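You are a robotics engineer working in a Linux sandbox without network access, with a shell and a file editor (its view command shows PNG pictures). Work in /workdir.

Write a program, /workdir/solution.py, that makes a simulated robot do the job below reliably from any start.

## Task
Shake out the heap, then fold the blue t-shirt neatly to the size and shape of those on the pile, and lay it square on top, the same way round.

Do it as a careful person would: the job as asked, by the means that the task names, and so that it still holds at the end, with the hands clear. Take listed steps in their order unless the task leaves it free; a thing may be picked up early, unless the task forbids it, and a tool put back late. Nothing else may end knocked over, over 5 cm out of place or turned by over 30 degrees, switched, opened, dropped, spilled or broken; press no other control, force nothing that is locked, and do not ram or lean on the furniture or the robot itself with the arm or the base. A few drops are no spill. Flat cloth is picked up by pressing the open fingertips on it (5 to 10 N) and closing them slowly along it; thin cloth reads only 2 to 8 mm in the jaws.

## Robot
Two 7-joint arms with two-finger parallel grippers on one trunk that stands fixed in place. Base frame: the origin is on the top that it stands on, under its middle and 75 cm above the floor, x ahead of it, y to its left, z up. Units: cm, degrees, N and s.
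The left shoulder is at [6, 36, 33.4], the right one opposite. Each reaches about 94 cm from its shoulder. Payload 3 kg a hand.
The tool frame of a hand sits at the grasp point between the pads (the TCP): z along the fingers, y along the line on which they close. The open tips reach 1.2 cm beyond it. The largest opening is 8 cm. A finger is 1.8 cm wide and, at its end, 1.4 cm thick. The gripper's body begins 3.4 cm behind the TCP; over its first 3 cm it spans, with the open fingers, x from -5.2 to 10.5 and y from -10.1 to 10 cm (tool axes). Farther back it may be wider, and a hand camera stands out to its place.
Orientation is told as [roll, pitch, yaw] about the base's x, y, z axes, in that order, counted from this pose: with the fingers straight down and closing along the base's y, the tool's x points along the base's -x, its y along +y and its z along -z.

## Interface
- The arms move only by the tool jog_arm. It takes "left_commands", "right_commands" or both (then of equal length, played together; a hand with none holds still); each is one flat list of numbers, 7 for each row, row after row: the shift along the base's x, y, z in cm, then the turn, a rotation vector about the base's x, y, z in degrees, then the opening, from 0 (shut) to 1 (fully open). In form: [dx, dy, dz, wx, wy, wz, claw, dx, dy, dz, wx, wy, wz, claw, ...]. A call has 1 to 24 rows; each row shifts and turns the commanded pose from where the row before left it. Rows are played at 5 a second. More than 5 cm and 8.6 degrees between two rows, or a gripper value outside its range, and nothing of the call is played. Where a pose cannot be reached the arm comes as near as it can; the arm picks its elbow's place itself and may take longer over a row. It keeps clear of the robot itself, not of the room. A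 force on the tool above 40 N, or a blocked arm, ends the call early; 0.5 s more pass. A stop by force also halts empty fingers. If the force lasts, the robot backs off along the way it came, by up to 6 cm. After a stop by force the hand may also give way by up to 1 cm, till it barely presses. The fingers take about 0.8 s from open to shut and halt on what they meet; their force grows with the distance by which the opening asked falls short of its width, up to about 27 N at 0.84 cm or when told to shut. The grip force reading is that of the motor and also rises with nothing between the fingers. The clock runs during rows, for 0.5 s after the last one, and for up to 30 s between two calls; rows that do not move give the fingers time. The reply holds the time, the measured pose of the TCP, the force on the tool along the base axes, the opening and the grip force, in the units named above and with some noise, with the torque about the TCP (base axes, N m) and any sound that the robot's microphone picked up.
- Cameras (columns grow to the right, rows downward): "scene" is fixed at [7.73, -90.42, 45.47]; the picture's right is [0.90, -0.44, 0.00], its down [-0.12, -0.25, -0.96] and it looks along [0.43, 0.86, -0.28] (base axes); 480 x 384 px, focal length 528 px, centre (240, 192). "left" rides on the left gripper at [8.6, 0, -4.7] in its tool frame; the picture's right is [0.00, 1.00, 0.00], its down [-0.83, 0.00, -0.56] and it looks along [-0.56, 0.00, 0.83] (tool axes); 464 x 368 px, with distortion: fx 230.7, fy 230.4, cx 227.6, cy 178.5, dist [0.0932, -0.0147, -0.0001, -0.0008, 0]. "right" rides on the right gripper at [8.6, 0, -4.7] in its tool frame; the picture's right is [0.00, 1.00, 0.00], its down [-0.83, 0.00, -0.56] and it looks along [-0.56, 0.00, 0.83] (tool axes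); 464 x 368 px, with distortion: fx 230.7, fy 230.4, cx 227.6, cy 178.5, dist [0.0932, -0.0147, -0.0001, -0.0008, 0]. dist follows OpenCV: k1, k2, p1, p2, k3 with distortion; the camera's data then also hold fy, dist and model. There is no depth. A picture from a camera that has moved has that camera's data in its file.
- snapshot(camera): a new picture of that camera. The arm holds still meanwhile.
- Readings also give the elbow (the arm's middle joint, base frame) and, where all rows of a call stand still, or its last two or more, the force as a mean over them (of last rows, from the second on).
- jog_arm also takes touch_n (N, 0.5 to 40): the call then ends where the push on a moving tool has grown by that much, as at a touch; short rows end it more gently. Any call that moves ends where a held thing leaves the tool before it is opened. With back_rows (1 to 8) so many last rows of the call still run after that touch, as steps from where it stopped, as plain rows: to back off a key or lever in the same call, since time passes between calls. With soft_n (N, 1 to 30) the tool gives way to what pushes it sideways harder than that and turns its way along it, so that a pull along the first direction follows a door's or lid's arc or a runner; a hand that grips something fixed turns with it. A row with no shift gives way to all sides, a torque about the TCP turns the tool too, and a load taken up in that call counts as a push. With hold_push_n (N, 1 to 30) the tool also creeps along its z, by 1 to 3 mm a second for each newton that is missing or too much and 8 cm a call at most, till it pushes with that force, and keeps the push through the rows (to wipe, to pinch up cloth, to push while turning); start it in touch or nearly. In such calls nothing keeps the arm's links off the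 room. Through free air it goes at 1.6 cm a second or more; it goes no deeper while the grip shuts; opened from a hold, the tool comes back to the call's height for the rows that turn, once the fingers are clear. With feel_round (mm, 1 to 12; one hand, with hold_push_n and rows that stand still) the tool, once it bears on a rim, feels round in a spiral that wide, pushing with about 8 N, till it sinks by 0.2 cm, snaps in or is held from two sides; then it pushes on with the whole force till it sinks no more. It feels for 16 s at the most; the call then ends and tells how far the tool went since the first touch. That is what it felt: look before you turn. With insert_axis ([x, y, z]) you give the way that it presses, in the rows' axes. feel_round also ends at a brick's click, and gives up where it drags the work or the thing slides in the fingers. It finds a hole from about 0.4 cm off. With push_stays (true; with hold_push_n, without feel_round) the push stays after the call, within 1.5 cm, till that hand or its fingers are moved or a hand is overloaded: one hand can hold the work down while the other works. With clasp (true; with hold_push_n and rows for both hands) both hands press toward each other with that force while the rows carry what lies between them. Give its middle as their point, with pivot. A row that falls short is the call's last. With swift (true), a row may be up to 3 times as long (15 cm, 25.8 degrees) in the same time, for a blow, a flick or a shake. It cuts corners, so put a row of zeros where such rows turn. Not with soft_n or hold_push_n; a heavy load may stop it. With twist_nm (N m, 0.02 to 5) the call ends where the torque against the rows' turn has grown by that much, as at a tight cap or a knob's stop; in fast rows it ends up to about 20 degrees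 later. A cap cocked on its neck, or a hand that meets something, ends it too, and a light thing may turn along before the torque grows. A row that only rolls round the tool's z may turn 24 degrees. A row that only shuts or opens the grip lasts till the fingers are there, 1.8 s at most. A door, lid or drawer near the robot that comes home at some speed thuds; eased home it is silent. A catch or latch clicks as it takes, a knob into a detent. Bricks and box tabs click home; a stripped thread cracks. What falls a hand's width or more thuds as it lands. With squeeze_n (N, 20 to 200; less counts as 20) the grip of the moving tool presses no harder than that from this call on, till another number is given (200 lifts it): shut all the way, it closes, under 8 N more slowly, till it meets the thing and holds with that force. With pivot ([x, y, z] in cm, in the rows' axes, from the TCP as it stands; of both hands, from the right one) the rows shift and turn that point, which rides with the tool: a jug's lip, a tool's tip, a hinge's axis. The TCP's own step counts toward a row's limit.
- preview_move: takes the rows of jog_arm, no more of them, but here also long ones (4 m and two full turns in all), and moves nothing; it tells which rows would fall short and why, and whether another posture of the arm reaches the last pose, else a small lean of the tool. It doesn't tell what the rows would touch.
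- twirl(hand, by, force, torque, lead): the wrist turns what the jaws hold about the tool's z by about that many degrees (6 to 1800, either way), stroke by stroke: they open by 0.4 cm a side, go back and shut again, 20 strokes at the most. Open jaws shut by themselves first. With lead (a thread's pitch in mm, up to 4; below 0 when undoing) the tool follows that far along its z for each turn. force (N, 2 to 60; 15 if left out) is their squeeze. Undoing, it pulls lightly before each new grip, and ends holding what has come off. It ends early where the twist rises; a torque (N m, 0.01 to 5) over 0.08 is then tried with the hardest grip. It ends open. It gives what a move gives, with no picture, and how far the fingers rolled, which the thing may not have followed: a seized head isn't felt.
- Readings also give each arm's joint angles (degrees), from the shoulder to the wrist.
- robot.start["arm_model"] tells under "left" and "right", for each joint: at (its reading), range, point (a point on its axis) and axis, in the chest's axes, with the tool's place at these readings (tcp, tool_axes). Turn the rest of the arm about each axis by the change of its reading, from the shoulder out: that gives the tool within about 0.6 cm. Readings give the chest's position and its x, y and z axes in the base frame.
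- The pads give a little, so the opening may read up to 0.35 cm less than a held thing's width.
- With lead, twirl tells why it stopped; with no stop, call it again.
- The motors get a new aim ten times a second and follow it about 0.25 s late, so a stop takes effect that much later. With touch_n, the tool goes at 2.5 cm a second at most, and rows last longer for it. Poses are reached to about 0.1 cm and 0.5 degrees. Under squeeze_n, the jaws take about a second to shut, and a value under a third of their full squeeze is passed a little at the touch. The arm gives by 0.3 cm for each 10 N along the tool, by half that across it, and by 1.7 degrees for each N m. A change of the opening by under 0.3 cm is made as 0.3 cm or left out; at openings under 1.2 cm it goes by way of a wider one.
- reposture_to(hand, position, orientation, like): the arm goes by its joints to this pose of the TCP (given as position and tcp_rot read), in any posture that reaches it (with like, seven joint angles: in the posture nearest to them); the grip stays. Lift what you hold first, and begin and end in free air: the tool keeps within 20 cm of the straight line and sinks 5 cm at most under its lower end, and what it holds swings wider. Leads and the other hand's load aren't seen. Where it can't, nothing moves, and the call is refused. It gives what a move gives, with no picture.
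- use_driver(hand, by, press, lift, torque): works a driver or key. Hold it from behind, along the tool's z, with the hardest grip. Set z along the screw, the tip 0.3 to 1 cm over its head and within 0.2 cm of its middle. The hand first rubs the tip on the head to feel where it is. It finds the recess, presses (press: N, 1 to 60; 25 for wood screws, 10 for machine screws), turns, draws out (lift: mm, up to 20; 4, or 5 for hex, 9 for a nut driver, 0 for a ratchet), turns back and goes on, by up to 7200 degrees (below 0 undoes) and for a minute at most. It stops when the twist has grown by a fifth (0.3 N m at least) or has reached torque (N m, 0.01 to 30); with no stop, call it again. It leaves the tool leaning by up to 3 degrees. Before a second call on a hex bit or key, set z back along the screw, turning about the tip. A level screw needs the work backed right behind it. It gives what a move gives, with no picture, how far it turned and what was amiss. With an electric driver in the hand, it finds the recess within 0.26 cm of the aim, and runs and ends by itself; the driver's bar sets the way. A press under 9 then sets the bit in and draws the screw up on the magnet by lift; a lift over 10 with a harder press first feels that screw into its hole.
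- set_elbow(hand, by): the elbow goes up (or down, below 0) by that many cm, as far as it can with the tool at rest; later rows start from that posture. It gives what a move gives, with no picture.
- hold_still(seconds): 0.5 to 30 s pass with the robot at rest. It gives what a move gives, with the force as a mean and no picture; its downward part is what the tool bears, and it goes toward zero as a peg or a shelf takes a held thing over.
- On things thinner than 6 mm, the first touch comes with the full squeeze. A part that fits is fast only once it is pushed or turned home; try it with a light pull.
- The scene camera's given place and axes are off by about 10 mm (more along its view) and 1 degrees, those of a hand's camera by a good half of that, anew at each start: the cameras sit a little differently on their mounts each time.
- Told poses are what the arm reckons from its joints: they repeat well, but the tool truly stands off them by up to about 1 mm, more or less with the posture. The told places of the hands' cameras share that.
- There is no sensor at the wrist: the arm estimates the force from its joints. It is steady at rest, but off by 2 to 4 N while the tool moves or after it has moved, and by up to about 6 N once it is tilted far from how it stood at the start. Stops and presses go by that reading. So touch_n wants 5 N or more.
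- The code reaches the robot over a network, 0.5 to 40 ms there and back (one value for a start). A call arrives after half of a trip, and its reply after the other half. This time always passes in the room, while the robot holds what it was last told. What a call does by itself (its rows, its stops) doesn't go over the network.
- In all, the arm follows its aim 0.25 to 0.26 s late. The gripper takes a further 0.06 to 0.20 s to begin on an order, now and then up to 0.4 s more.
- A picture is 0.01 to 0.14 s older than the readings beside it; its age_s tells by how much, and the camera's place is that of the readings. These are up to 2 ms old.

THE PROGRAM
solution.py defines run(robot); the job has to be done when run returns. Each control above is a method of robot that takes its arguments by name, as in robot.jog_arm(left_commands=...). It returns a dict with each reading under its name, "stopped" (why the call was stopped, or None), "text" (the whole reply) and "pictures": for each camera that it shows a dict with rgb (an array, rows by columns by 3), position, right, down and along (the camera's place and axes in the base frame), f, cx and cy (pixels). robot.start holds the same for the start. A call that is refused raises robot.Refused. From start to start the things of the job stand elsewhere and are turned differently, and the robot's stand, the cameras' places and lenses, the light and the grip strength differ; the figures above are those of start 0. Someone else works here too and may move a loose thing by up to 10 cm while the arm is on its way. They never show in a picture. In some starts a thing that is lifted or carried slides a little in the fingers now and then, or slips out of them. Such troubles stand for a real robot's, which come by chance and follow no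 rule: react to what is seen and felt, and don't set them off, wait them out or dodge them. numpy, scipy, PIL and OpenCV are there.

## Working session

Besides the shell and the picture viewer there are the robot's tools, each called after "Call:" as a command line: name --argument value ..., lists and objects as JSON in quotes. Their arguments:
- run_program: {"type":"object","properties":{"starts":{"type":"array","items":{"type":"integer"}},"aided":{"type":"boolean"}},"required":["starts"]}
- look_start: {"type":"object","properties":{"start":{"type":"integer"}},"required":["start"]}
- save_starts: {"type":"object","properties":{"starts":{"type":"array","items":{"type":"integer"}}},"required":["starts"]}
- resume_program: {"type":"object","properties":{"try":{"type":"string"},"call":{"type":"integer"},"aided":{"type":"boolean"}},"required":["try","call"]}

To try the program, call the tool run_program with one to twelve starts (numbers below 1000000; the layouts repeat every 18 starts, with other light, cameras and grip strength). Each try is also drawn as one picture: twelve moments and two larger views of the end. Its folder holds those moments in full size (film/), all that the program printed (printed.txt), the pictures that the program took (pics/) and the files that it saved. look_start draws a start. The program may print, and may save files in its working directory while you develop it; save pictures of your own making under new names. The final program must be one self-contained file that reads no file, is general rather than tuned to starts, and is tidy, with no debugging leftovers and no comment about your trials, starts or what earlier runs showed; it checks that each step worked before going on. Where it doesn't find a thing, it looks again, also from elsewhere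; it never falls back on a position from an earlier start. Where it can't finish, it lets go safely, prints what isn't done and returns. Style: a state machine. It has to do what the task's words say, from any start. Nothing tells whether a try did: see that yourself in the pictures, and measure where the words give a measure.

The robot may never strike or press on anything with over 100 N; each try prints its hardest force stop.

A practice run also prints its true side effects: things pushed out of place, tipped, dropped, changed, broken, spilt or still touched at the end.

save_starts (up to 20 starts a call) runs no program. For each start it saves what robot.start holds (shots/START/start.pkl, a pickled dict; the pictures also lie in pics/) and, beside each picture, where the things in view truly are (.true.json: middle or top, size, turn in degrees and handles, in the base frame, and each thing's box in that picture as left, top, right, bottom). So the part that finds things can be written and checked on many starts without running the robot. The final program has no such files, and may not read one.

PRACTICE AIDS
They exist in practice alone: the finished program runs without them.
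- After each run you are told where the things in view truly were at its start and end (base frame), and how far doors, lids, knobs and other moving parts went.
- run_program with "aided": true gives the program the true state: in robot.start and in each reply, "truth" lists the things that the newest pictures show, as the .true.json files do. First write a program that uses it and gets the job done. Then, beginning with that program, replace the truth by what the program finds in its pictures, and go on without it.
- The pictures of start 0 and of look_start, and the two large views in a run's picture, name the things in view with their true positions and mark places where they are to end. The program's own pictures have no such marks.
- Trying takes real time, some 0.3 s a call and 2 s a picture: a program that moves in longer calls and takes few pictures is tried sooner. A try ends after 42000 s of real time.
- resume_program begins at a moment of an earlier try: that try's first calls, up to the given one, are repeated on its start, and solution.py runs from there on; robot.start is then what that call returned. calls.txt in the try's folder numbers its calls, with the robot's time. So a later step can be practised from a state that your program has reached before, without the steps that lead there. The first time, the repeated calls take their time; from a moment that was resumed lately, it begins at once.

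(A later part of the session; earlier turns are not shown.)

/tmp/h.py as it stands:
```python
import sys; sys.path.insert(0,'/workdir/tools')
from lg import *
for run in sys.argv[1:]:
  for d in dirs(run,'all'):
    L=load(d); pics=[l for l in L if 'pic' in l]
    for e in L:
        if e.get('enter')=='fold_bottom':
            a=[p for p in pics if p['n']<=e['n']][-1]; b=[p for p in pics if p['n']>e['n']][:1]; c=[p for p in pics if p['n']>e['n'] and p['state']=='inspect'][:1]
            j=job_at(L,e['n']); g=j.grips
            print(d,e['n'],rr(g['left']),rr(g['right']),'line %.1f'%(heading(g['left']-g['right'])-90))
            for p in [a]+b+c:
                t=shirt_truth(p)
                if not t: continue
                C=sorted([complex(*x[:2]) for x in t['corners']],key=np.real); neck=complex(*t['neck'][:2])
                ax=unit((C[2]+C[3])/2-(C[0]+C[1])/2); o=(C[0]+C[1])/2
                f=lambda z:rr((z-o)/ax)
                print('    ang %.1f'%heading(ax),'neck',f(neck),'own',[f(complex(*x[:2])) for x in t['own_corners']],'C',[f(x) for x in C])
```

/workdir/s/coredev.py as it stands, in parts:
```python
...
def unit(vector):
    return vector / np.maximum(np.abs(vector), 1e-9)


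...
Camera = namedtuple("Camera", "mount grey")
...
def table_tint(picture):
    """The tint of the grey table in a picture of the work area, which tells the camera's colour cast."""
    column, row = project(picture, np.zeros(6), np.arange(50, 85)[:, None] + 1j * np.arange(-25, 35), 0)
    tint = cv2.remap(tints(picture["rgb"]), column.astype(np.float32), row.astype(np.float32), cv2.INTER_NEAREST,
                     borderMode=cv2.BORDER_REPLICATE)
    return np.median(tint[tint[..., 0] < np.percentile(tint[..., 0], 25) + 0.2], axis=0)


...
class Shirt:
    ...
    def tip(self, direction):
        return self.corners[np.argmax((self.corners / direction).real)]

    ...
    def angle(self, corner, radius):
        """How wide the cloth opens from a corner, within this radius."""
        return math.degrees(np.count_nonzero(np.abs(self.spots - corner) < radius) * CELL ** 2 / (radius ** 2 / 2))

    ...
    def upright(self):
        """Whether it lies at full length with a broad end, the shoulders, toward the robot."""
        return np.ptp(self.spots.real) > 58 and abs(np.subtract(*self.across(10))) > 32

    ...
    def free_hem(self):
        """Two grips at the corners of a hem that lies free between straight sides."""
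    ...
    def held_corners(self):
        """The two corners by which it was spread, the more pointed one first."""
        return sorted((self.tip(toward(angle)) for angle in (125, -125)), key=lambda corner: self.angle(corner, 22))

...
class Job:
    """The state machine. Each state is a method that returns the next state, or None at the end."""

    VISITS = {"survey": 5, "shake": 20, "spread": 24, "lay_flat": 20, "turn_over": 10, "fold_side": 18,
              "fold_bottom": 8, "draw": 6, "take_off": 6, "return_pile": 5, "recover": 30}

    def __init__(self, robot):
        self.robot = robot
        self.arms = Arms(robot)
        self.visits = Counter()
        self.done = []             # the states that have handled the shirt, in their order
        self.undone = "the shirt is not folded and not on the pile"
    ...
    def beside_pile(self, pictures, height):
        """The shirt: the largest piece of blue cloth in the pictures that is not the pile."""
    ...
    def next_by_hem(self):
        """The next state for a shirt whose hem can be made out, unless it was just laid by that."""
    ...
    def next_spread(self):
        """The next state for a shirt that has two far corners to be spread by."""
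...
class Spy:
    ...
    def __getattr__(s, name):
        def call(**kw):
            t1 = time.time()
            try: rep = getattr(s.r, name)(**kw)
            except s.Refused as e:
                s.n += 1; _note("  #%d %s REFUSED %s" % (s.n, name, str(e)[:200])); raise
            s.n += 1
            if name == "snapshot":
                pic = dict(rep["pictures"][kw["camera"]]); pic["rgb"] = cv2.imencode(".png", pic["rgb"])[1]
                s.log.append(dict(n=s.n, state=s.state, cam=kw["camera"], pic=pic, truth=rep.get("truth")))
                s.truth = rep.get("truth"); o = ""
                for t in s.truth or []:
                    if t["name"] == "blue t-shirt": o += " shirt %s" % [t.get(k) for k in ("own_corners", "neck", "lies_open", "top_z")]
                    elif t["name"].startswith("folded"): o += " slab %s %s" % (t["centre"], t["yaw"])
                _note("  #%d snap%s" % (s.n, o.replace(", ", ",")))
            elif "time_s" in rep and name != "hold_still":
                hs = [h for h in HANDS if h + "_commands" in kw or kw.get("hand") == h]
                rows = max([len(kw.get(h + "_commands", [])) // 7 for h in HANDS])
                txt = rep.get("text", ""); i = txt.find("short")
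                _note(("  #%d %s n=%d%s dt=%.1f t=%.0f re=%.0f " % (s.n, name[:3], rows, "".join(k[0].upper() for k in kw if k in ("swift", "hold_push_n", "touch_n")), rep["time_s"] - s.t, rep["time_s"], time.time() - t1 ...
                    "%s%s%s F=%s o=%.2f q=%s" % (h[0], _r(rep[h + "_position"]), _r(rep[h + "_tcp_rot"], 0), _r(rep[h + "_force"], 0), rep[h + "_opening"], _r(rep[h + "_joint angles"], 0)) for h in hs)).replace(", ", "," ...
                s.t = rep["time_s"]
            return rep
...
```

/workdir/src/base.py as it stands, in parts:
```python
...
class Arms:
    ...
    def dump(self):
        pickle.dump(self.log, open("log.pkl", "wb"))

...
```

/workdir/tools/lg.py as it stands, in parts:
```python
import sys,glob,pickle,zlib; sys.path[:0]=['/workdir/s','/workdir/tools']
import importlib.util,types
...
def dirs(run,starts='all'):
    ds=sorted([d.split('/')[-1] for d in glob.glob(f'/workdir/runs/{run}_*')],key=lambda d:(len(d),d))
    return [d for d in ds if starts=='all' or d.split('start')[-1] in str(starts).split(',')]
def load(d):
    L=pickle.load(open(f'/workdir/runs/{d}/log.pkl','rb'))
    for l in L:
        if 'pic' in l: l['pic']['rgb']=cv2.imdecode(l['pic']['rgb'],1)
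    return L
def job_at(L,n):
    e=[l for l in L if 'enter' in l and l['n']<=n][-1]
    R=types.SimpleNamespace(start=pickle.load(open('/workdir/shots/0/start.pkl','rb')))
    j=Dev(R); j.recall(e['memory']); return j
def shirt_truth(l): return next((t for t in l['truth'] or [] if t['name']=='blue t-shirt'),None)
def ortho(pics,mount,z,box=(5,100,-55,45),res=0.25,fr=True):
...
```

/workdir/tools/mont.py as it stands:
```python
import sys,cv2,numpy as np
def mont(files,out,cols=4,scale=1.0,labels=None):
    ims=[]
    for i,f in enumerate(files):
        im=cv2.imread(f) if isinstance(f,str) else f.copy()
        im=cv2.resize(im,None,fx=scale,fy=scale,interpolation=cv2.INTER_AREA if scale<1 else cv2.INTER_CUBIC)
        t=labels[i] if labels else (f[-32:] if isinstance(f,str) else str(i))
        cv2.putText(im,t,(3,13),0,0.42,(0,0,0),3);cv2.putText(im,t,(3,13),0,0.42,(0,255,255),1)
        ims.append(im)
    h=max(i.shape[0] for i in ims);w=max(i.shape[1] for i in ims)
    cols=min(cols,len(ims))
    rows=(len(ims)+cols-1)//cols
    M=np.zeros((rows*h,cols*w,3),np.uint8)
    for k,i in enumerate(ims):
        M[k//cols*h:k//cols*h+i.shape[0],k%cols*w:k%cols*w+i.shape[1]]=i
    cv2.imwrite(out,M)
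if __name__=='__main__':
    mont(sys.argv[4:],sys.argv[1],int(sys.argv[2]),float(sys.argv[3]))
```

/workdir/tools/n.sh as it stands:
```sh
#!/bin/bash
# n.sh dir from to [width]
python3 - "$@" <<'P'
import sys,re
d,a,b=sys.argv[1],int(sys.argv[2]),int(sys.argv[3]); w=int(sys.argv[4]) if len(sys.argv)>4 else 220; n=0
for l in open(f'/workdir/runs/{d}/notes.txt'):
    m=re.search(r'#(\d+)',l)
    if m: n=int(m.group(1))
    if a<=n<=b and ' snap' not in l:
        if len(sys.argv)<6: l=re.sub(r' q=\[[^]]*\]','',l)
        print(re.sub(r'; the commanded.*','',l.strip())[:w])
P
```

View /workdir/view/a.png

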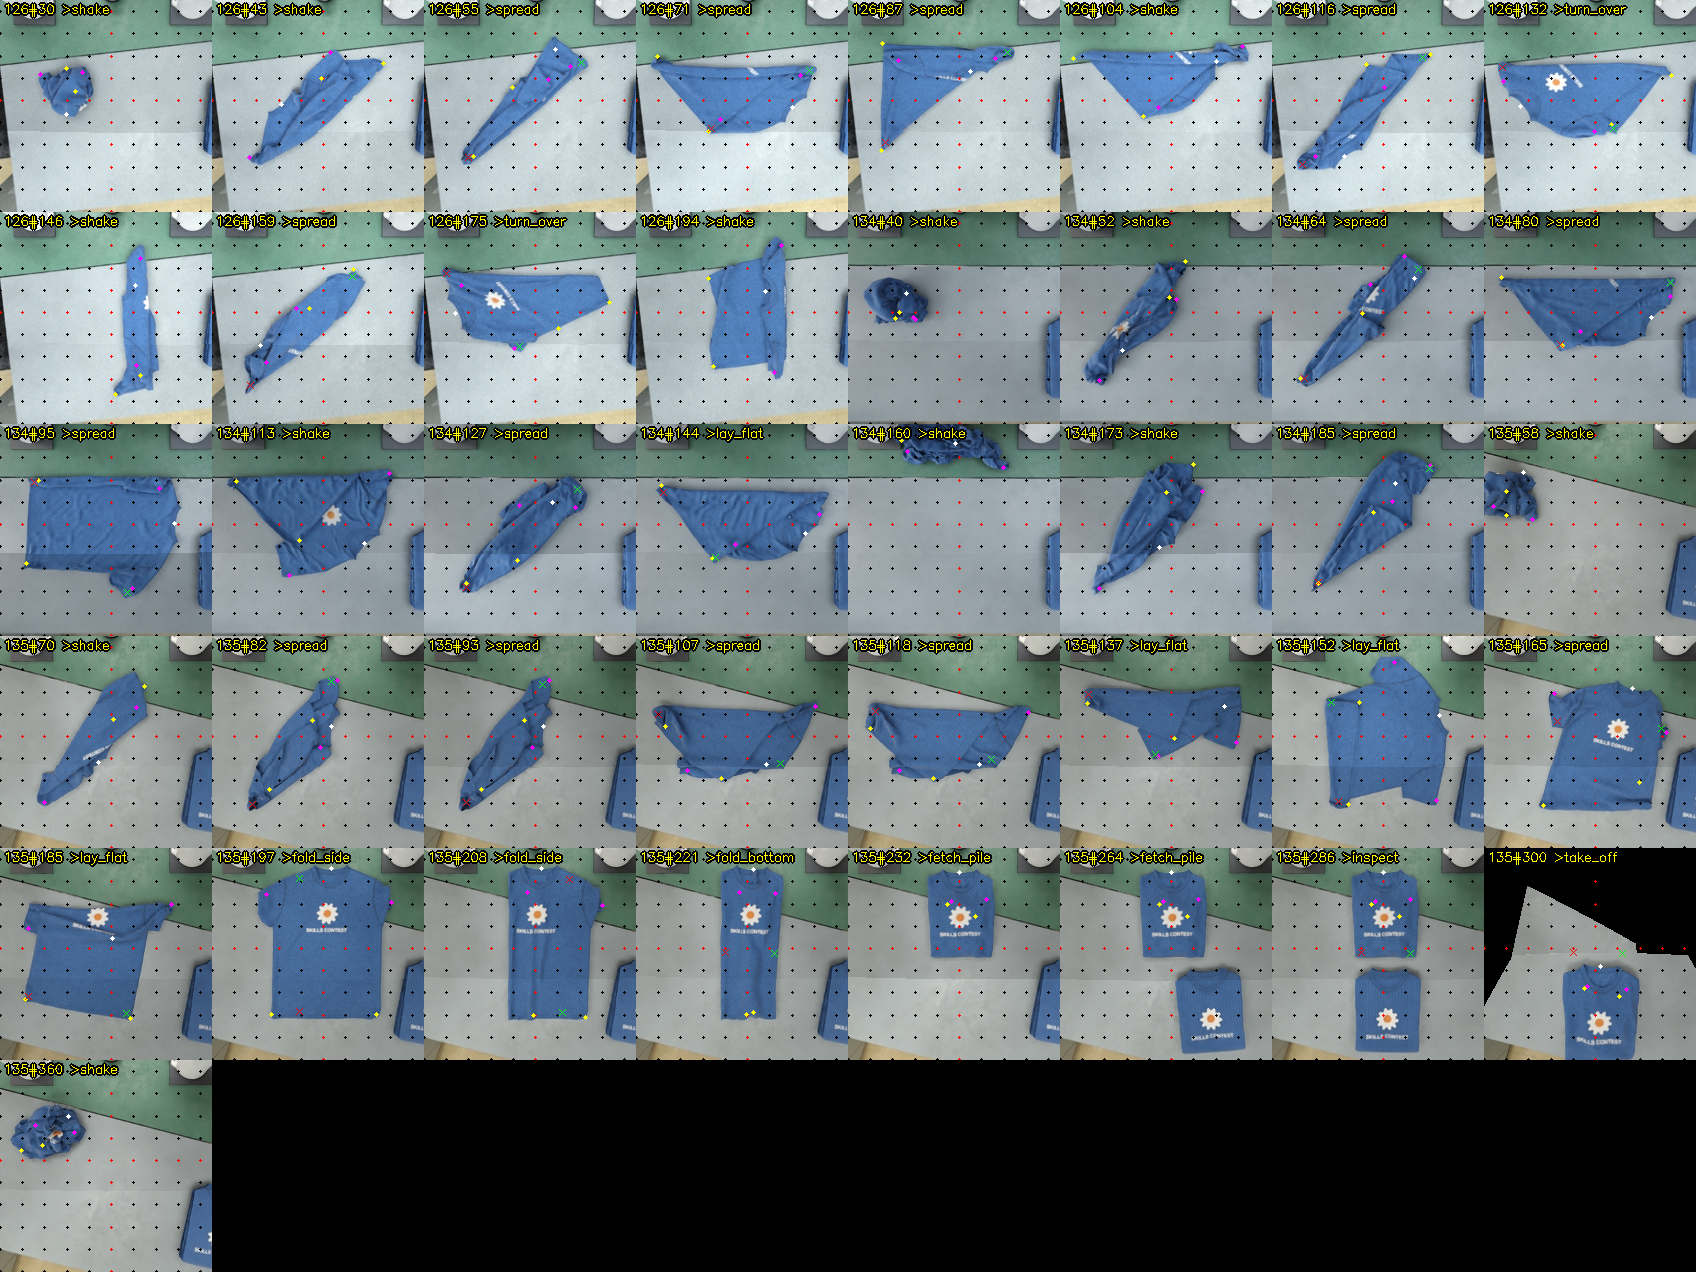

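```bash
cd /workdir && cat > tools/cache.py <<'E'
"""caches the shirt as seen after each spread, turn_over and lay_flat"""
import sys,os; sys.path.insert(0,'/workdir/tools')
from lg import *
from multiprocessing import Pool
def one(d):
    out=[]
    try: L=load(d)
    except Exception: return out
    E=[l for l in L if 'enter' in l]; pics=[l for l in L if 'pic' in l]
    for e,nx in zip(E,E[1:]):
        if e['enter']!='assess': continue
        try: j=job_at(L,e['n'])
        except Exception as x: continue
        P=[p for p in pics if e['n']<p['n']<=nx['n']][:2]
        if len(P)<2 or not j.done or j.done[-1] not in('spread','turn_over','lay_flat') : continue
        t=shirt_truth(P[0]) or shirt_truth(P[1])
        if not j.camera: j.camera=Camera(getattr(j,'mount',np.zeros(6)),table_tint(pics[1]['pic']))
        try: s=j.beside_pile([p['pic'] for p in P],.6)
        except Exception as x: print(d,repr(x)); continue
        if not s or not t: continue
        im,_=ortho([p['pic'] for p in P],j.camera.mount,j.arms.table_z+.6,(5,100,-55,45),.45)
        out.append(dict(name=f"{d[1:3]}.{d.split('start')[1]}#{nx['n']}",shirt=s,done=list(j.done),held=j.held,next=nx['enter'],own=[complex(*c[:2]) for c in t['own_corners']],neck=complex(*t['neck'][:2]),im=im))
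    return out
ds=[d for r in sys.argv[1:] for d in dirs(r)]
C=sum(Pool(6).map(one,ds),[]); pickle.dump(C,open('/tmp/cache.pkl','wb')); print(len(C))
E
python3 tools/cache.py 024 025 026 027 028 029 031 032; cat > tools/hems.py <<'E'
import sys; sys.path.insert(0,'/workdir/tools')
from lg import *
C=pickle.load(open('/tmp/cache.pkl','rb')); ims=[];labs=[]; cnt=Counter()
j=job_at(load('032_start126'),100)
for c in C:
    if c['done'][-1]=='lay_flat' and (c['shirt'].upright()): continue
    j.shirt,j.done,j.held=c['shirt'],c['done'],c['held'] or [0,0]; s=j.shirt
    st=j.next_by_hem(); h=np.array(c['own'][:2])
    exposed=all(np.abs(s.corners-x).min()<3.5 for x in h)
    ok=st and np.abs(np.subtract.outer(h,list(j.grips.values()))).min(1).max()<6.5
    k=('right' if ok else 'wrong') if st else 'missed' if exposed else 'none'; cnt[k]+=1
    if k in sys.argv[1:]:
        im=c['im'].copy(); px=lambda z:(int((z.imag+55)/.45),int((z.real-5)/.45))
        for z,col in zip(c['own']+[c['neck']],[(0,255,255)]*2+[(255,0,255)]*2+[(255,255,255)]): cv2.circle(im,px(z),2,col,-1)
        if not st: st=j.next_spread()
        if st:
            for z in j.grips.values(): cv2.drawMarker(im,px(z),(0,255,0),1,7)
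        ims.append(im); labs.append(c['name']+' '+k[0]+' '+(st.__name__[:4] if st else ''))
        p,b=s.held_corners(); lone=s.tip(1+.7*unit(p-b))
        print(labs[-1],c['done'][-2:],'held %.0f depth %.1f ang %.0f/%.0f d %.1f pa %.0f hem %.1f area %.0f'%(abs(p-b),np.ptp(s.spots.real),s.angle(lone,10),s.angle(lone,5),abs(lone-p),s.angle(p,22),abs(h[0]-h[1]),s.area),len(s.free_hem()))
print(cnt)
if ims: mont(ims,'/workdir/view/a.png',8,1,labs)
E
python3 tools/hems.py missed wrong
```

```text
132
28.72#135 w lay_ ['lay_flat', 'spread'] held 48 depth 51.6 ang 99/109 d 51.8 pa 104 hem 20.1 area 2410 0
28.72#147 w lay_ ['spread', 'lay_flat'] held 57 depth 46.5 ang 116/133 d 45.1 pa 80 hem 28.9 area 2252 5
28.74#112 m  ['spread', 'lay_flat'] held 63 depth 66.0 ang 119/129 d 32.0 pa 117 hem 31.3 area 2935 0
28.74#126 w lay_ ['lay_flat', 'spread'] held 50 depth 48.9 ang 107/127 d 46.7 pa 96 hem 31.6 area 2429 0
29.90#70 m spre ['shake', 'spread'] held 77 depth 35.7 ang 149/146 d 41.7 pa 51 hem 43.2 area 1553 0
29.90#142 m turn ['shake', 'spread'] held 74 depth 37.5 ang 135/118 d 38.2 pa 57 hem 40.4 area 1737 0
29.92#151 m turn ['shake', 'spread'] held 80 depth 34.2 ang 146/150 d 40.1 pa 43 hem 37.8 area 1766 0
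29.96#143 w lay_ ['spread', 'spread'] held 53 depth 56.4 ang 101/113 d 49.9 pa 72 hem 41.3 area 2606 2
29.101#101 m spre ['shake', 'spread'] held 77 depth 33.0 ang 128/137 d 38.9 pa 58 hem 36.0 area 1748 0
31.112#80 m spre ['shake', 'spread'] held 77 depth 33.0 ang 117/127 d 41.9 pa 52 hem 41.7 area 1789 0
31.120#90 m spre ['shake', 'spread'] held 79 depth 33.6 ang 117/118 d 44.0 pa 44 hem 42.1 area 1754 0
31.120#106 m spre ['spread', 'spread'] held 59 depth 44.1 ang 132/129 d 20.8 pa 57 hem 38.2 area 1518 0
31.120#153 m turn ['shake', 'spread'] held 80 depth 41.7 ang 111/116 d 47.7 pa 50 hem 40.0 area 1858 0
31.123#81 m spre ['shake', 'spread'] held 74 depth 33.9 ang 117/117 d 42.6 pa 52 hem 39.5 area 1779 0
32.126#71 m spre ['shake', 'spread'] held 74 depth 34.2 ang 123/118 d 40.7 pa 51 hem 40.9 area 1581 0
32.126#87 m spre ['spread', 'spread'] held 58 depth 47.7 ang 62/77 d 74.3 pa 47 hem 48.5 area 1372 0
32.126#104 m  ['spread', 'spread'] held 76 depth 34.2 ang 147/169 d 37.8 pa 45 hem 41.1 area 1341 0
32.126#175 m turn ['shake', 'spread'] held 71 depth 37.5 ang 148/157 d 34.1 pa 67 hem 25.8 area 1802 0
32.126#194 m  ['spread', 'turn_over'] held 37 depth 63.6 ang 88/125 d 58.8 pa 72 hem 39.8 area 1652 0
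32.134#80 m spre ['shake', 'spread'] held 79 depth 33.0 ang 123/128 d 41.3 pa 52 hem 41.2 area 1795 0
32.135#137 w lay_ ['trouble', 'spread'] held 70 depth 32.7 ang 105/113 d 43.7 pa 57 hem 42.1 area 1486 0
32.135#152 w lay_ ['spread', 'lay_flat'] held 52 depth 68.7 ang 101/148 d 48.5 pa 111 hem 46.2 area 2815 2
Counter({'right': 38, 'none': 32, 'missed': 16, 'wrong': 6})
```

View /workdir/view/a.png

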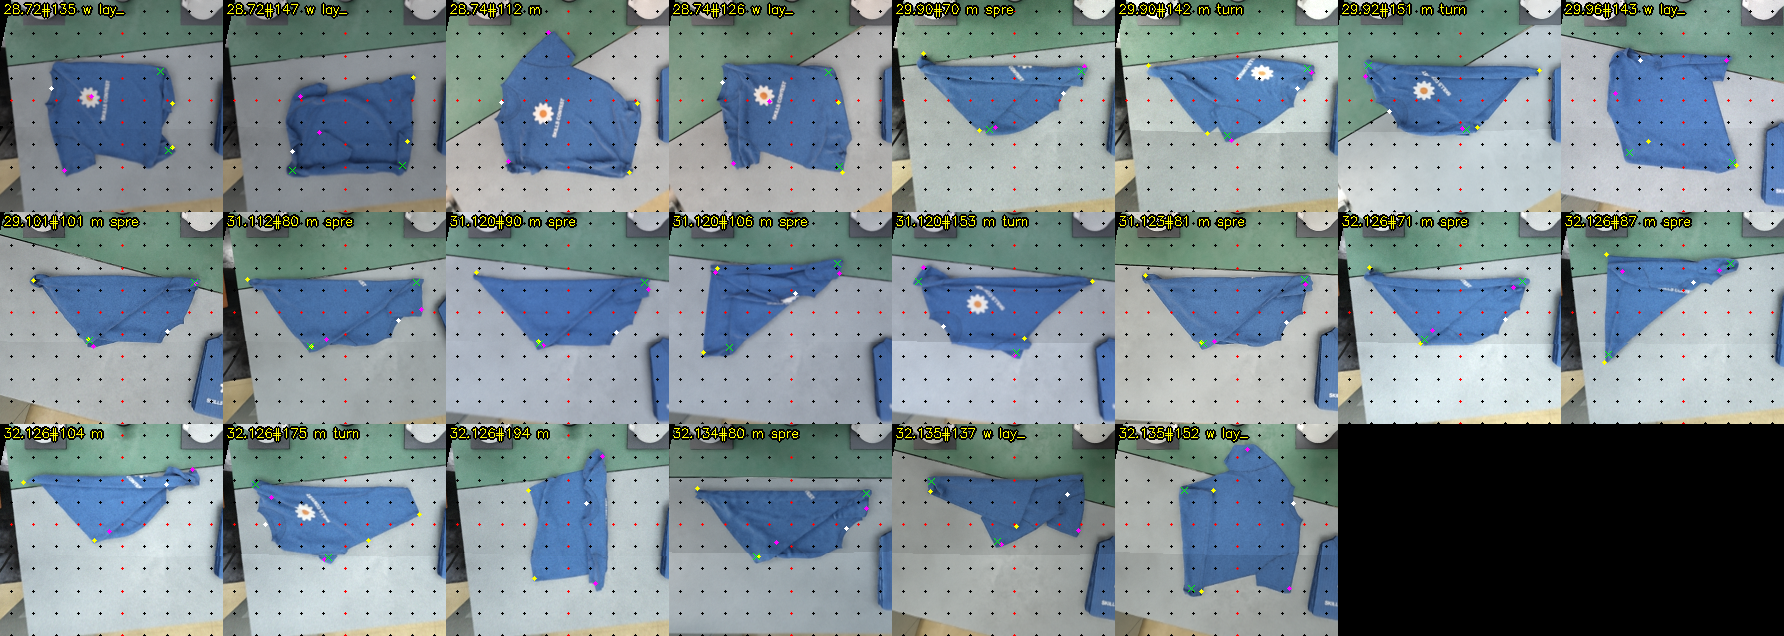

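```bash
cd /workdir && cat > /tmp/f.py <<'E'
import sys; sys.path.insert(0,'/workdir/tools')
from lg import *
C=pickle.load(open('/tmp/cache.pkl','rb')); ims=[];labs=[]
j=job_at(load('032_start126'),100)
px=lambda z:(int((z.imag+55)/.45),int((z.real-5)/.45))
def show(c):
    im=c['im'].copy()
    for z,col in zip(c['own']+[c['neck']],[(0,255,255)]*2+[(255,0,255)]*2+[(255,255,255)]): cv2.circle(im,px(z),2,col,-1)
    return im
for c,n in zip(C,C[1:]):
    d=[x for x in c['done'] if x!='trouble']
    if d[-2:]!=['shake','spread'] or n['name'].split('#')[0]!=c['name'].split('#')[0] or len(n['done'])>len(c['done'])+2: continue
    j.shirt,j.done,j.held=c['shirt'],c['done'],c['held'] or [0,0]
    im=show(c); st=j.next_by_hem() or j.next_spread()
    if st:
        for z in j.grips.values(): cv2.drawMarker(im,px(z),(0,255,0),1,7)
    ims.append(np.vstack([im[35:165],show(n)[10:190]])); labs.append(c['name']+' '+c['next'][:4]+'>'+n['next'][:4])
print(len(ims)); mont(ims,'/workdir/view/a.png',9,1,labs)
E
python3 /tmp/f.py
```

```text
35
```

View /workdir/view/a.png

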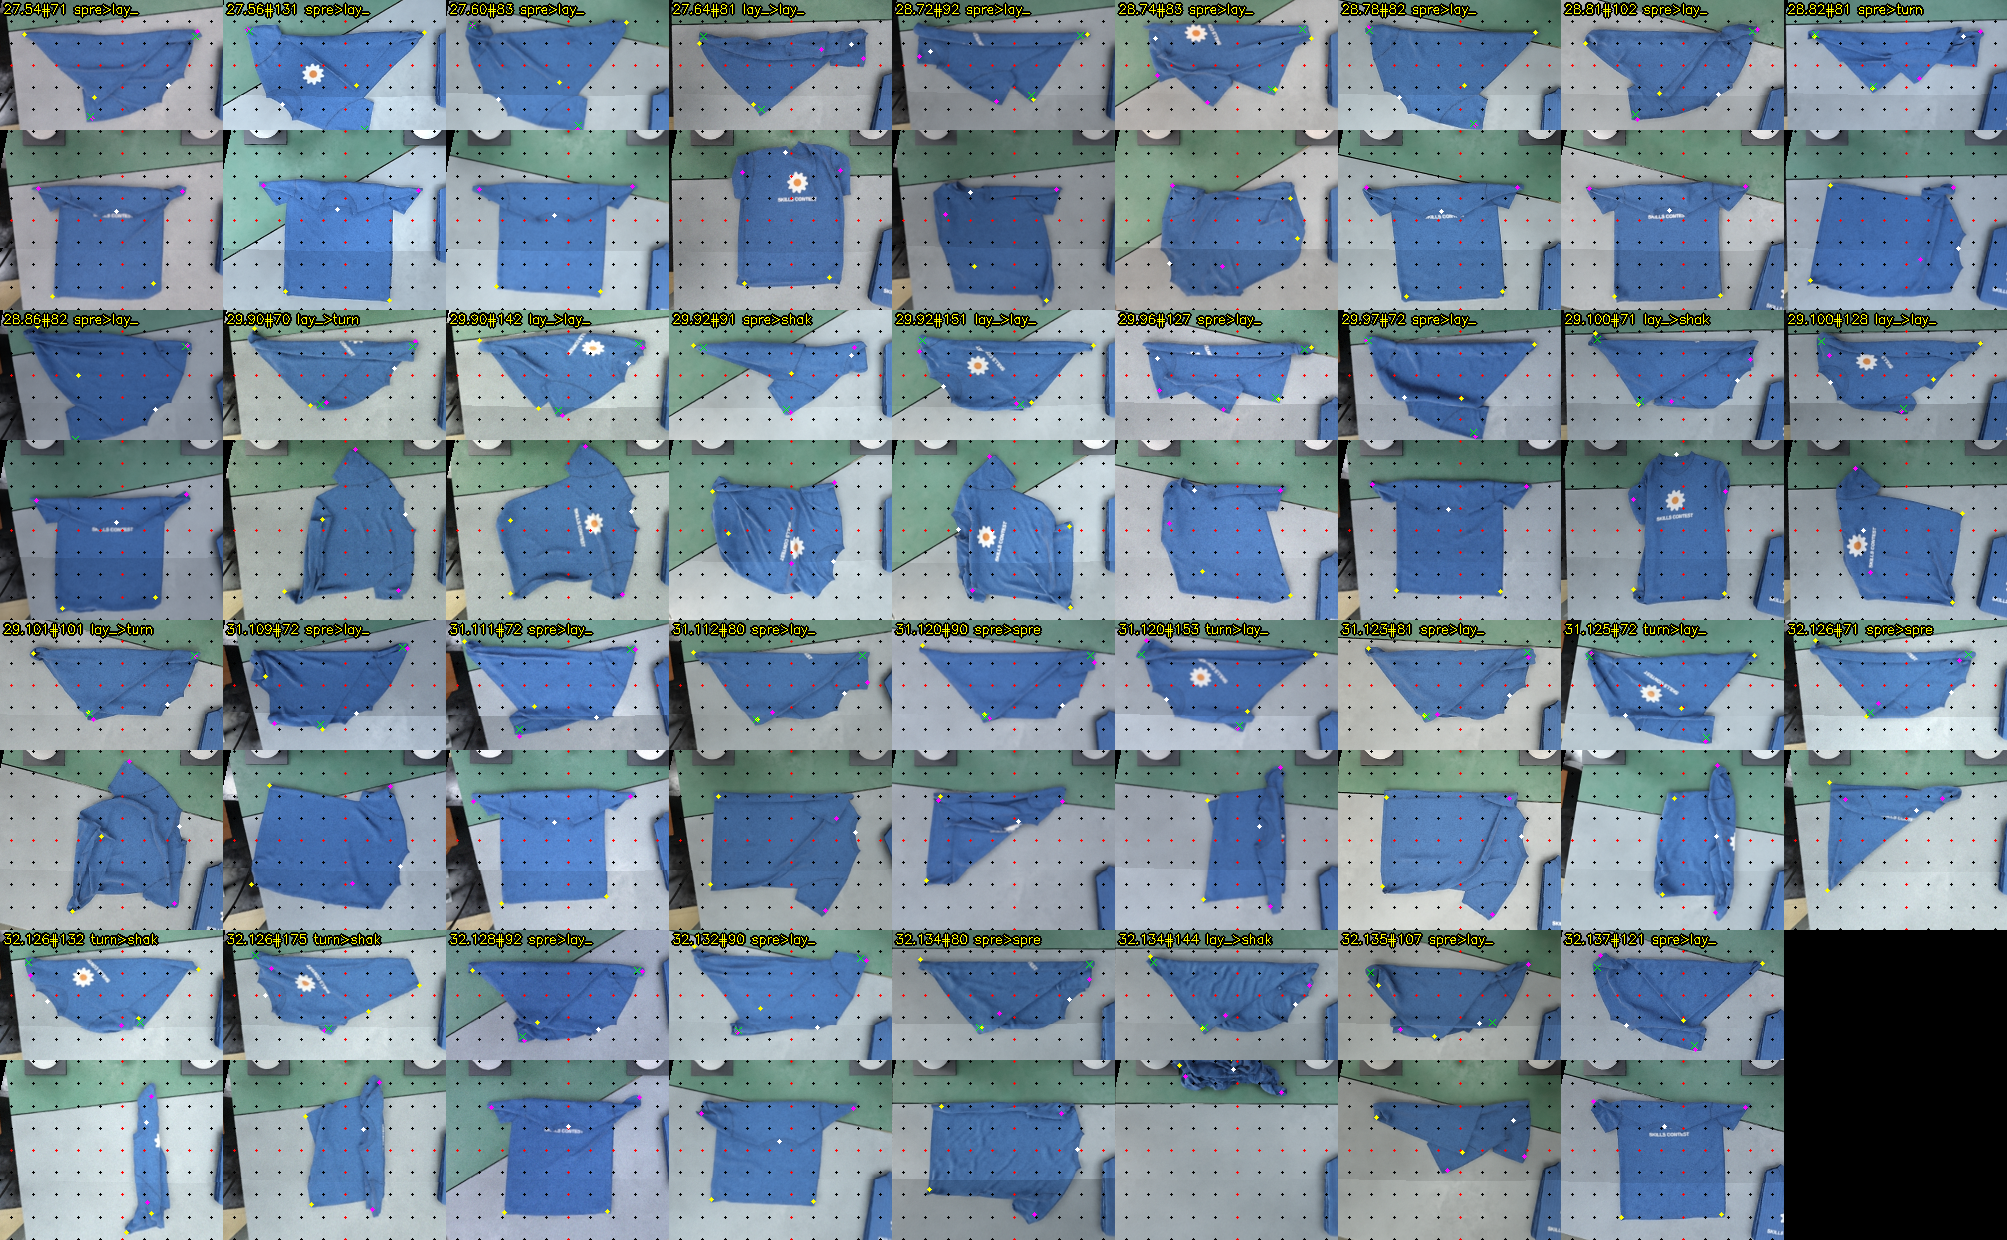

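```bash
cd /workdir && tools/n.sh 032_start134 144 160 250; tools/n.sh 032_start132 211 223 250;  tools/n.sh 032_start135 280 292 250; tools/n.sh 032_start135 82 86 250;  tools/n.sh 032_start135 107 111 250; python3 tools/folds.py 032; python3 /tmp/h.py 032
```

```text
STATE lay_flat after #144 t=255 grips={'left': (64.7, -14.5), 'right': (35.4, -37.9)} pile=[(68.2, 51.7), 0.3]
#145 jog n=8S dt=4.0 t=259 re=2 l[64.8,-14.4,11.4][0,0,-142] F=[1,2,-2] o=4.00 r[35.4,-37.8,11.5][4,9,20] F=[-1,0,1] o=3.97
#146 jog n=3 dt=1.9 t=261 re=12 l[64.6,-14.6,1.4][0,0,-142] F=[0,2,-1] o=4.00 r[35.4,-37.9,1.6][4,9,20] F=[0,0,2] o=3.97
#147 jog n=8H dt=7.6 t=268 re=90 l[64.7,-14.7,0.8][0,0,-141] F=[-2,0,7] o=0.25 r[35.4,-37.9,1.0][4,9,20] F=[0,2,7] o=0.59
#148 jog n=10S dt=3.0 t=271 re=33 l[34.0,18.8,68.0][0,0,-90] F=[0,1,-4] o=0.25 r[33.9,-18.7,68.1][0,0,71] F=[0,0,-2] o=0.34
#149 jog n=1 dt=0.7 t=272 re=6 l[34.0,20.0,68.0][0,0,-90] F=[-1,-1,-2] o=0.25 r[34.0,-20.0,68.1][0,0,71] F=[1,0,-1] o=0.34
#150 jog n=1 dt=0.8 t=273 re=5 l[33.9,21.3,68.0][0,0,-90] F=[-2,-2,-2] o=0.25 r[33.9,-21.3,68.1][0,0,71] F=[1,1,-1] o=0.34
#151 jog n=1 dt=0.7 t=274 re=5 l[33.9,22.5,68.0][0,0,-90] F=[0,-3,-1] o=0.25 r[33.9,-22.4,68.1][0,0,71] F=[0,6,0] o=0.34
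#152 jog n=23S dt=1.8 t=275 re=15 l[14.9,21.6,67.5][0,0,-90] F=[-1,0,-2] o=0.25 r[12.6,-21.7,67.3][0,0,72] F=[1,3,-1] o=0.34 SHORT as far as the arm can: row 5 (row 5: joint 3 at its end (1 is at the shoulder); short by 2.2 cm and 0.0 degrees) right_
#153 jog n=3 dt=1.7 t=277 re=17 l[14.8,21.6,73.4][0,0,-90] F=[0,1,0] o=3.47 r[12.5,-21.7,73.3][0,0,72] F=[1,0,0] o=3.53
STATE assess after #153 t=277 grips= pile=[(68.2, 51.7), 0.3]
#154 jog n=5S dt=1.6 t=279 re=14 l[38.8,3.1,59.0][1,24,0] F=[-2,-1,-2] o=7.97 r[38.9,-45.1,40.1][0,0,20] F=[-2,1,0] o=8.00
#155 rep n=0 dt=3.7 t=282 re=31 l[39.0,3.0,59.0][0,24,0] F=[-2,0,-1] o=7.97
#158 jog n=2S dt=2.1 t=284 re=9 l[47.0,3.0,58.0][0,-4,0] F=[0,1,1] o=7.97 r[39.0,-45.0,40.0][0,0,20] F=[-1,1,1] o=8.00
STATE shake after #160 t=284 grips={'left': (64.7, -14.5), 'right': (35.4, -37.9)} pile=[(68.2, 51.7), 0.3]
STATE draw after #211 t=317 grips={'left': (51.0, 11.2), 'right': (50.4, -10.2)} pile=[(74.8, -0.2), 1.1]
#212 jog n=2S dt=2.0 t=319 re=1 l[39.1,3.0,58.9][0,23,0] F=[0,0,-2] o=8.00 r[39.0,-45.1,40.0][0,0,20] F=[0,0,0] o=8.00
#215 jog n=2S dt=2.0 t=321 re=1 l[47.0,3.0,58.0][0,-3,0] F=[0,0,-1] o=8.00 r[39.0,-44.9,40.1][0,0,20] F=[0,0,0] o=8.00
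#218 jog n=5S dt=2.9 t=324 re=1 l[48.5,11.6,12.5][0,0,-90] F=[0,0,-1] o=5.00 r[48.8,-11.3,12.5][0,0,90] F=[-1,-1,1] o=5.00
#219 jog n=3 dt=1.1 t=325 re=4 l[48.7,11.6,2.5][0,0,-89] F=[0,0,0] o=5.00 r[48.7,-11.3,2.5][0,0,90] F=[1,0,2] o=5.00
#220 jog n=10H dt=3.7 t=329 re=43 l[48.7,11.6,1.5][0,0,-90] F=[1,0,6] o=0.57 r[48.7,-11.3,1.5][0,0,90] F=[-1,0,6] o=0.40
#221 jog n=23 dt=5.3 t=334 re=79 l[90.6,11.8,9.1][36,-10,-92] F=[0,0,-1] o=0.55 r[91.0,-11.6,9.1][-36,-9,94] F=[0,-1,-1] o=0.38
#222 jog n=3 dt=1.8 t=336 re=22 l[90.6,11.8,15.0][36,-10,-91] F=[1,-1,-3] o=4.45 r[91.0,-11.6,15.1][-36,-8,94] F=[0,-2,-1] o=4.53
STATE inspect after #222 t=336 grips={'left': (51.0, 11.2), 'right': (50.4, -10.2)} pile=[(74.8, -0.2), 1.1]
#223 jog n=6S dt=2.3 t=338 re=1 l[54.4,13.4,22.0][0,0,-34] F=[1,1,-2] o=8.00 r[39.0,-44.9,39.9][0,0,20] F=[1,1,-1] o=8.00
STATE draw after #280 t=469 grips={'left': (52.4, 11.9), 'right': (51.6, -10.1)} pile=[(75.7, 1.7), -0.0]
#281 jog n=2S dt=2.2 t=471 re=1 l[39.1,3.1,59.1][0,24,0] F=[-2,-2,-1] o=8.00 r[39.0,-45.0,40.0][0,0,20] F=[0,0,1] o=8.00
#284 jog n=2S dt=1.9 t=473 re=0 l[46.9,2.9,58.0][0,-4,0] F=[-1,-2,0] o=8.00 r[39.0,-45.0,39.9][0,0,20] F=[1,0,2] o=8.00
#287 jog n=5S dt=2.8 t=476 re=1 l[50.3,13.3,12.3][0,-1,-89] F=[0,-2,-1] o=4.99 r[50.8,-10.7,12.3][0,0,91] F=[1,-1,2] o=4.99
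#288 jog n=3 dt=1.3 t=477 re=6 l[50.4,13.2,2.2][0,0,-89] F=[1,-1,-1] o=4.99 r[50.8,-10.7,2.3][0,0,91] F=[1,0,2] o=4.99
#289 jog n=10H dt=8.3 t=485 re=99 l[50.4,13.1,1.4][0,0,-89] F=[-1,-2,7] o=0.71 r[50.9,-10.7,1.7][0,0,91] F=[0,-1,7] o=0.81
#290 jog n=23 dt=5.1 t=490 re=72 l[92.2,14.0,8.9][37,-9,-93] F=[1,-1,-1] o=0.68 r[92.1,-10.4,9.0][-37,-10,94] F=[-1,-1,2] o=0.78
#291 jog n=3 dt=1.7 t=492 re=29 l[92.2,14.0,14.9][37,-9,-93] F=[1,0,-2] o=4.46 r[92.2,-10.4,15.0][-37,-10,93] F=[1,-1,2] o=4.46
STATE inspect after #291 t=492 grips={'left': (52.4, 11.9), 'right': (51.6, -10.1)} pile=[(75.7, 1.7), -0.0]
#292 jog n=6S dt=3.1 t=495 re=2 l[55.8,15.7,22.0][0,0,-35] F=[0,-2,0] o=7.97 r[39.0,-44.9,40.0][0,0,20] F=[2,0,3] o=7.97
STATE spread after #82 t=117 grips={'left': (25.5, 3.5), 'right': (80.8, -32.2)} pile=[(72.9, 47.7), -8.8]
#83 jog n=7S dt=3.8 t=121 re=2 l[25.4,3.6,11.9][0,0,-33] F=[1,0,-1] o=4.96 r[80.8,-32.3,12.0][0,0,147] F=[0,0,3] o=4.99
#84 jog n=3 dt=1.9 t=123 re=11 l[25.5,3.5,2.1][0,0,-33] F=[0,0,-1] o=4.96 r[80.8,-32.1,2.0][0,0,147] F=[0,0,2] o=4.99
#85 jog n=9H dt=7.7 t=130 re=85 l[25.5,3.4,1.1][0,0,-33] F=[2,-2,7] o=0.47 r[80.8,-32.0,0.9][0,0,147] F=[-2,0,7] o=0.00
TROUBLE spread the right hand holds no cloth
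STATE recover after #85 t=130 grips= pile=[(72.9, 47.7), -8.8]
#86 jog n=1 dt=0.7 t=131 re=8 l[25.5,3.4,1.1][0,0,-33] F=[1,-2,6] o=0.47
STATE spread after #107 t=170 grips={'left': (62.2, 14.7), 'right': (40.0, -40.3)} pile=[(72.9, 47.7), -8.8]
#108 jog n=6S dt=3.0 t=173 re=1 l[62.2,14.8,12.0][0,0,-112] F=[0,0,0] o=4.96 r[40.0,-40.3,11.9][0,0,68] F=[0,0,3] o=4.99
#109 jog n=3 dt=1.1 t=174 re=6 l[62.2,14.7,2.0][0,0,-112] F=[1,0,0] o=4.96 r[40.1,-40.2,2.0][0,0,68] F=[0,0,4] o=4.99
#110 jog n=9H dt=8.2 t=182 re=77 l[62.4,14.6,1.1][0,0,-112] F=[-2,-2,7] o=0.47 r[40.1,-40.3,1.0][0,0,68] F=[1,-1,8] o=0.00
TROUBLE spread the right hand holds no cloth
STATE recover after #110 t=182 grips= pile=[(72.9, 47.7), -8.8]
#111 jog n=1 dt=0.7 t=183 re=9 l[62.4,14.7,1.1][0,0,-112] F=[0,-3,6] o=0.47
032_start128 147 (53.2, 11.1) (51.9, -10.2) line -3.5
    ang -3.3 neck (-1.2, -0.5) own [(65.5, -2.8), (64.2, 0.4), (11.9, -0.8), (15.2, -3.8)] C [(-0.8, 13.0), (0.8, -13.0), (65.6, -12.2), (65.3, 12.2)]
    ang -3.0 neck (-0.9, -0.2) own [(20.7, -5.7), (13.6, 6.4), (11.6, 2.0), (14.3, -9.1)] C [(0.2, -13.1), (-0.2, 13.1), (34.7, -13.0), (35.1, 13.0)]
    ang -3.4 neck (-1.9, 0.2) own [(5.1, -8.3), (7.5, 6.1), (9.0, 3.6), (8.7, -10.4)] C [(0.4, -14.1), (-0.4, 14.1), (34.9, -12.8), (34.4, 12.8)]
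032_start132 143 (51.0, 11.2) (50.4, -10.2) line -1.7
    ang -1.5 neck (-2.4, 0.3) own [(61.4, -0.9), (61.1, 2.8), (10.5, 3.2), (13.2, -5.7)] C [(0.2, -13.5), (-0.2, 13.5), (64.7, -12.1), (64.6, 12.1)]
    ang -0.2 neck (-2.1, 0.3) own [(18.7, -2.5), (16.0, 4.8), (10.9, 4.7), (12.8, -6.1)] C [(-0.1, -13.8), (0.1, 13.8), (33.8, -12.6), (34.8, 12.6)]
    ang -0.2 neck (-3.7, 0.2) own [(6.5, -1.3), (8.1, 6.4), (8.2, 6.0), (7.1, -6.5)] C [(-0.3, 15.0), (0.3, -15.0), (34.0, -12.8), (35.1, 12.8)]
032_start135 221 (52.4, 11.9) (51.6, -10.1) line -2.0
    ang -1.4 neck (-2.2, 0.6) own [(63.1, -1.3), (62.3, 1.9), (8.4, 10.5), (8.5, -5.6)] C [(-0.8, -13.6), (0.8, 13.6), (64.4, -12.1), (64.4, 12.1)]
    ang 1.0 neck (-2.6, -0.4) own [(11.9, -6.0), (17.2, 6.3), (9.9, 11.3), (10.4, -4.1)] C [(-0.9, -14.2), (0.9, 14.2), (33.9, -13.3), (34.7, 13.3)]
    ang -1.9 neck (-3.4, -0.3) own [(6.7, -7.3), (9.7, 8.7), (6.4, 11.9), (5.6, -6.0)] C [(-0.6, -15.3), (0.6, 15.3), (34.8, -13.3), (35.5, 13.3)]
032_start137 174 (51.9, 11.1) (52.3, -10.6) line 1.0
    ang 0.7 neck (-1.0, 0.2) own [(64.1, -1.4), (63.7, 3.8), (10.9, 9.8), (16.2, 0.3)] C [(0.1, 13.0), (-0.1, -13.0), (64.6, 12.1), (65.4, -12.1)]
    ang 2.0 neck (-0.9, 0.0) own [(14.0, -2.7), (13.6, 5.7), (8.7, 8.9), (10.0, -0.5)] C [(0.3, 13.2), (-0.3, -13.2), (34.7, 12.9), (33.9, -12.9)]
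    ang 2.9 neck (-1.2, 0.8) own [(7.5, -2.1), (7.9, 7.6), (8.3, 9.6), (8.6, 0.1)] C [(0.2, 14.0), (-0.2, -14.0), (34.1, -13.2), (35.5, 13.2)]
```

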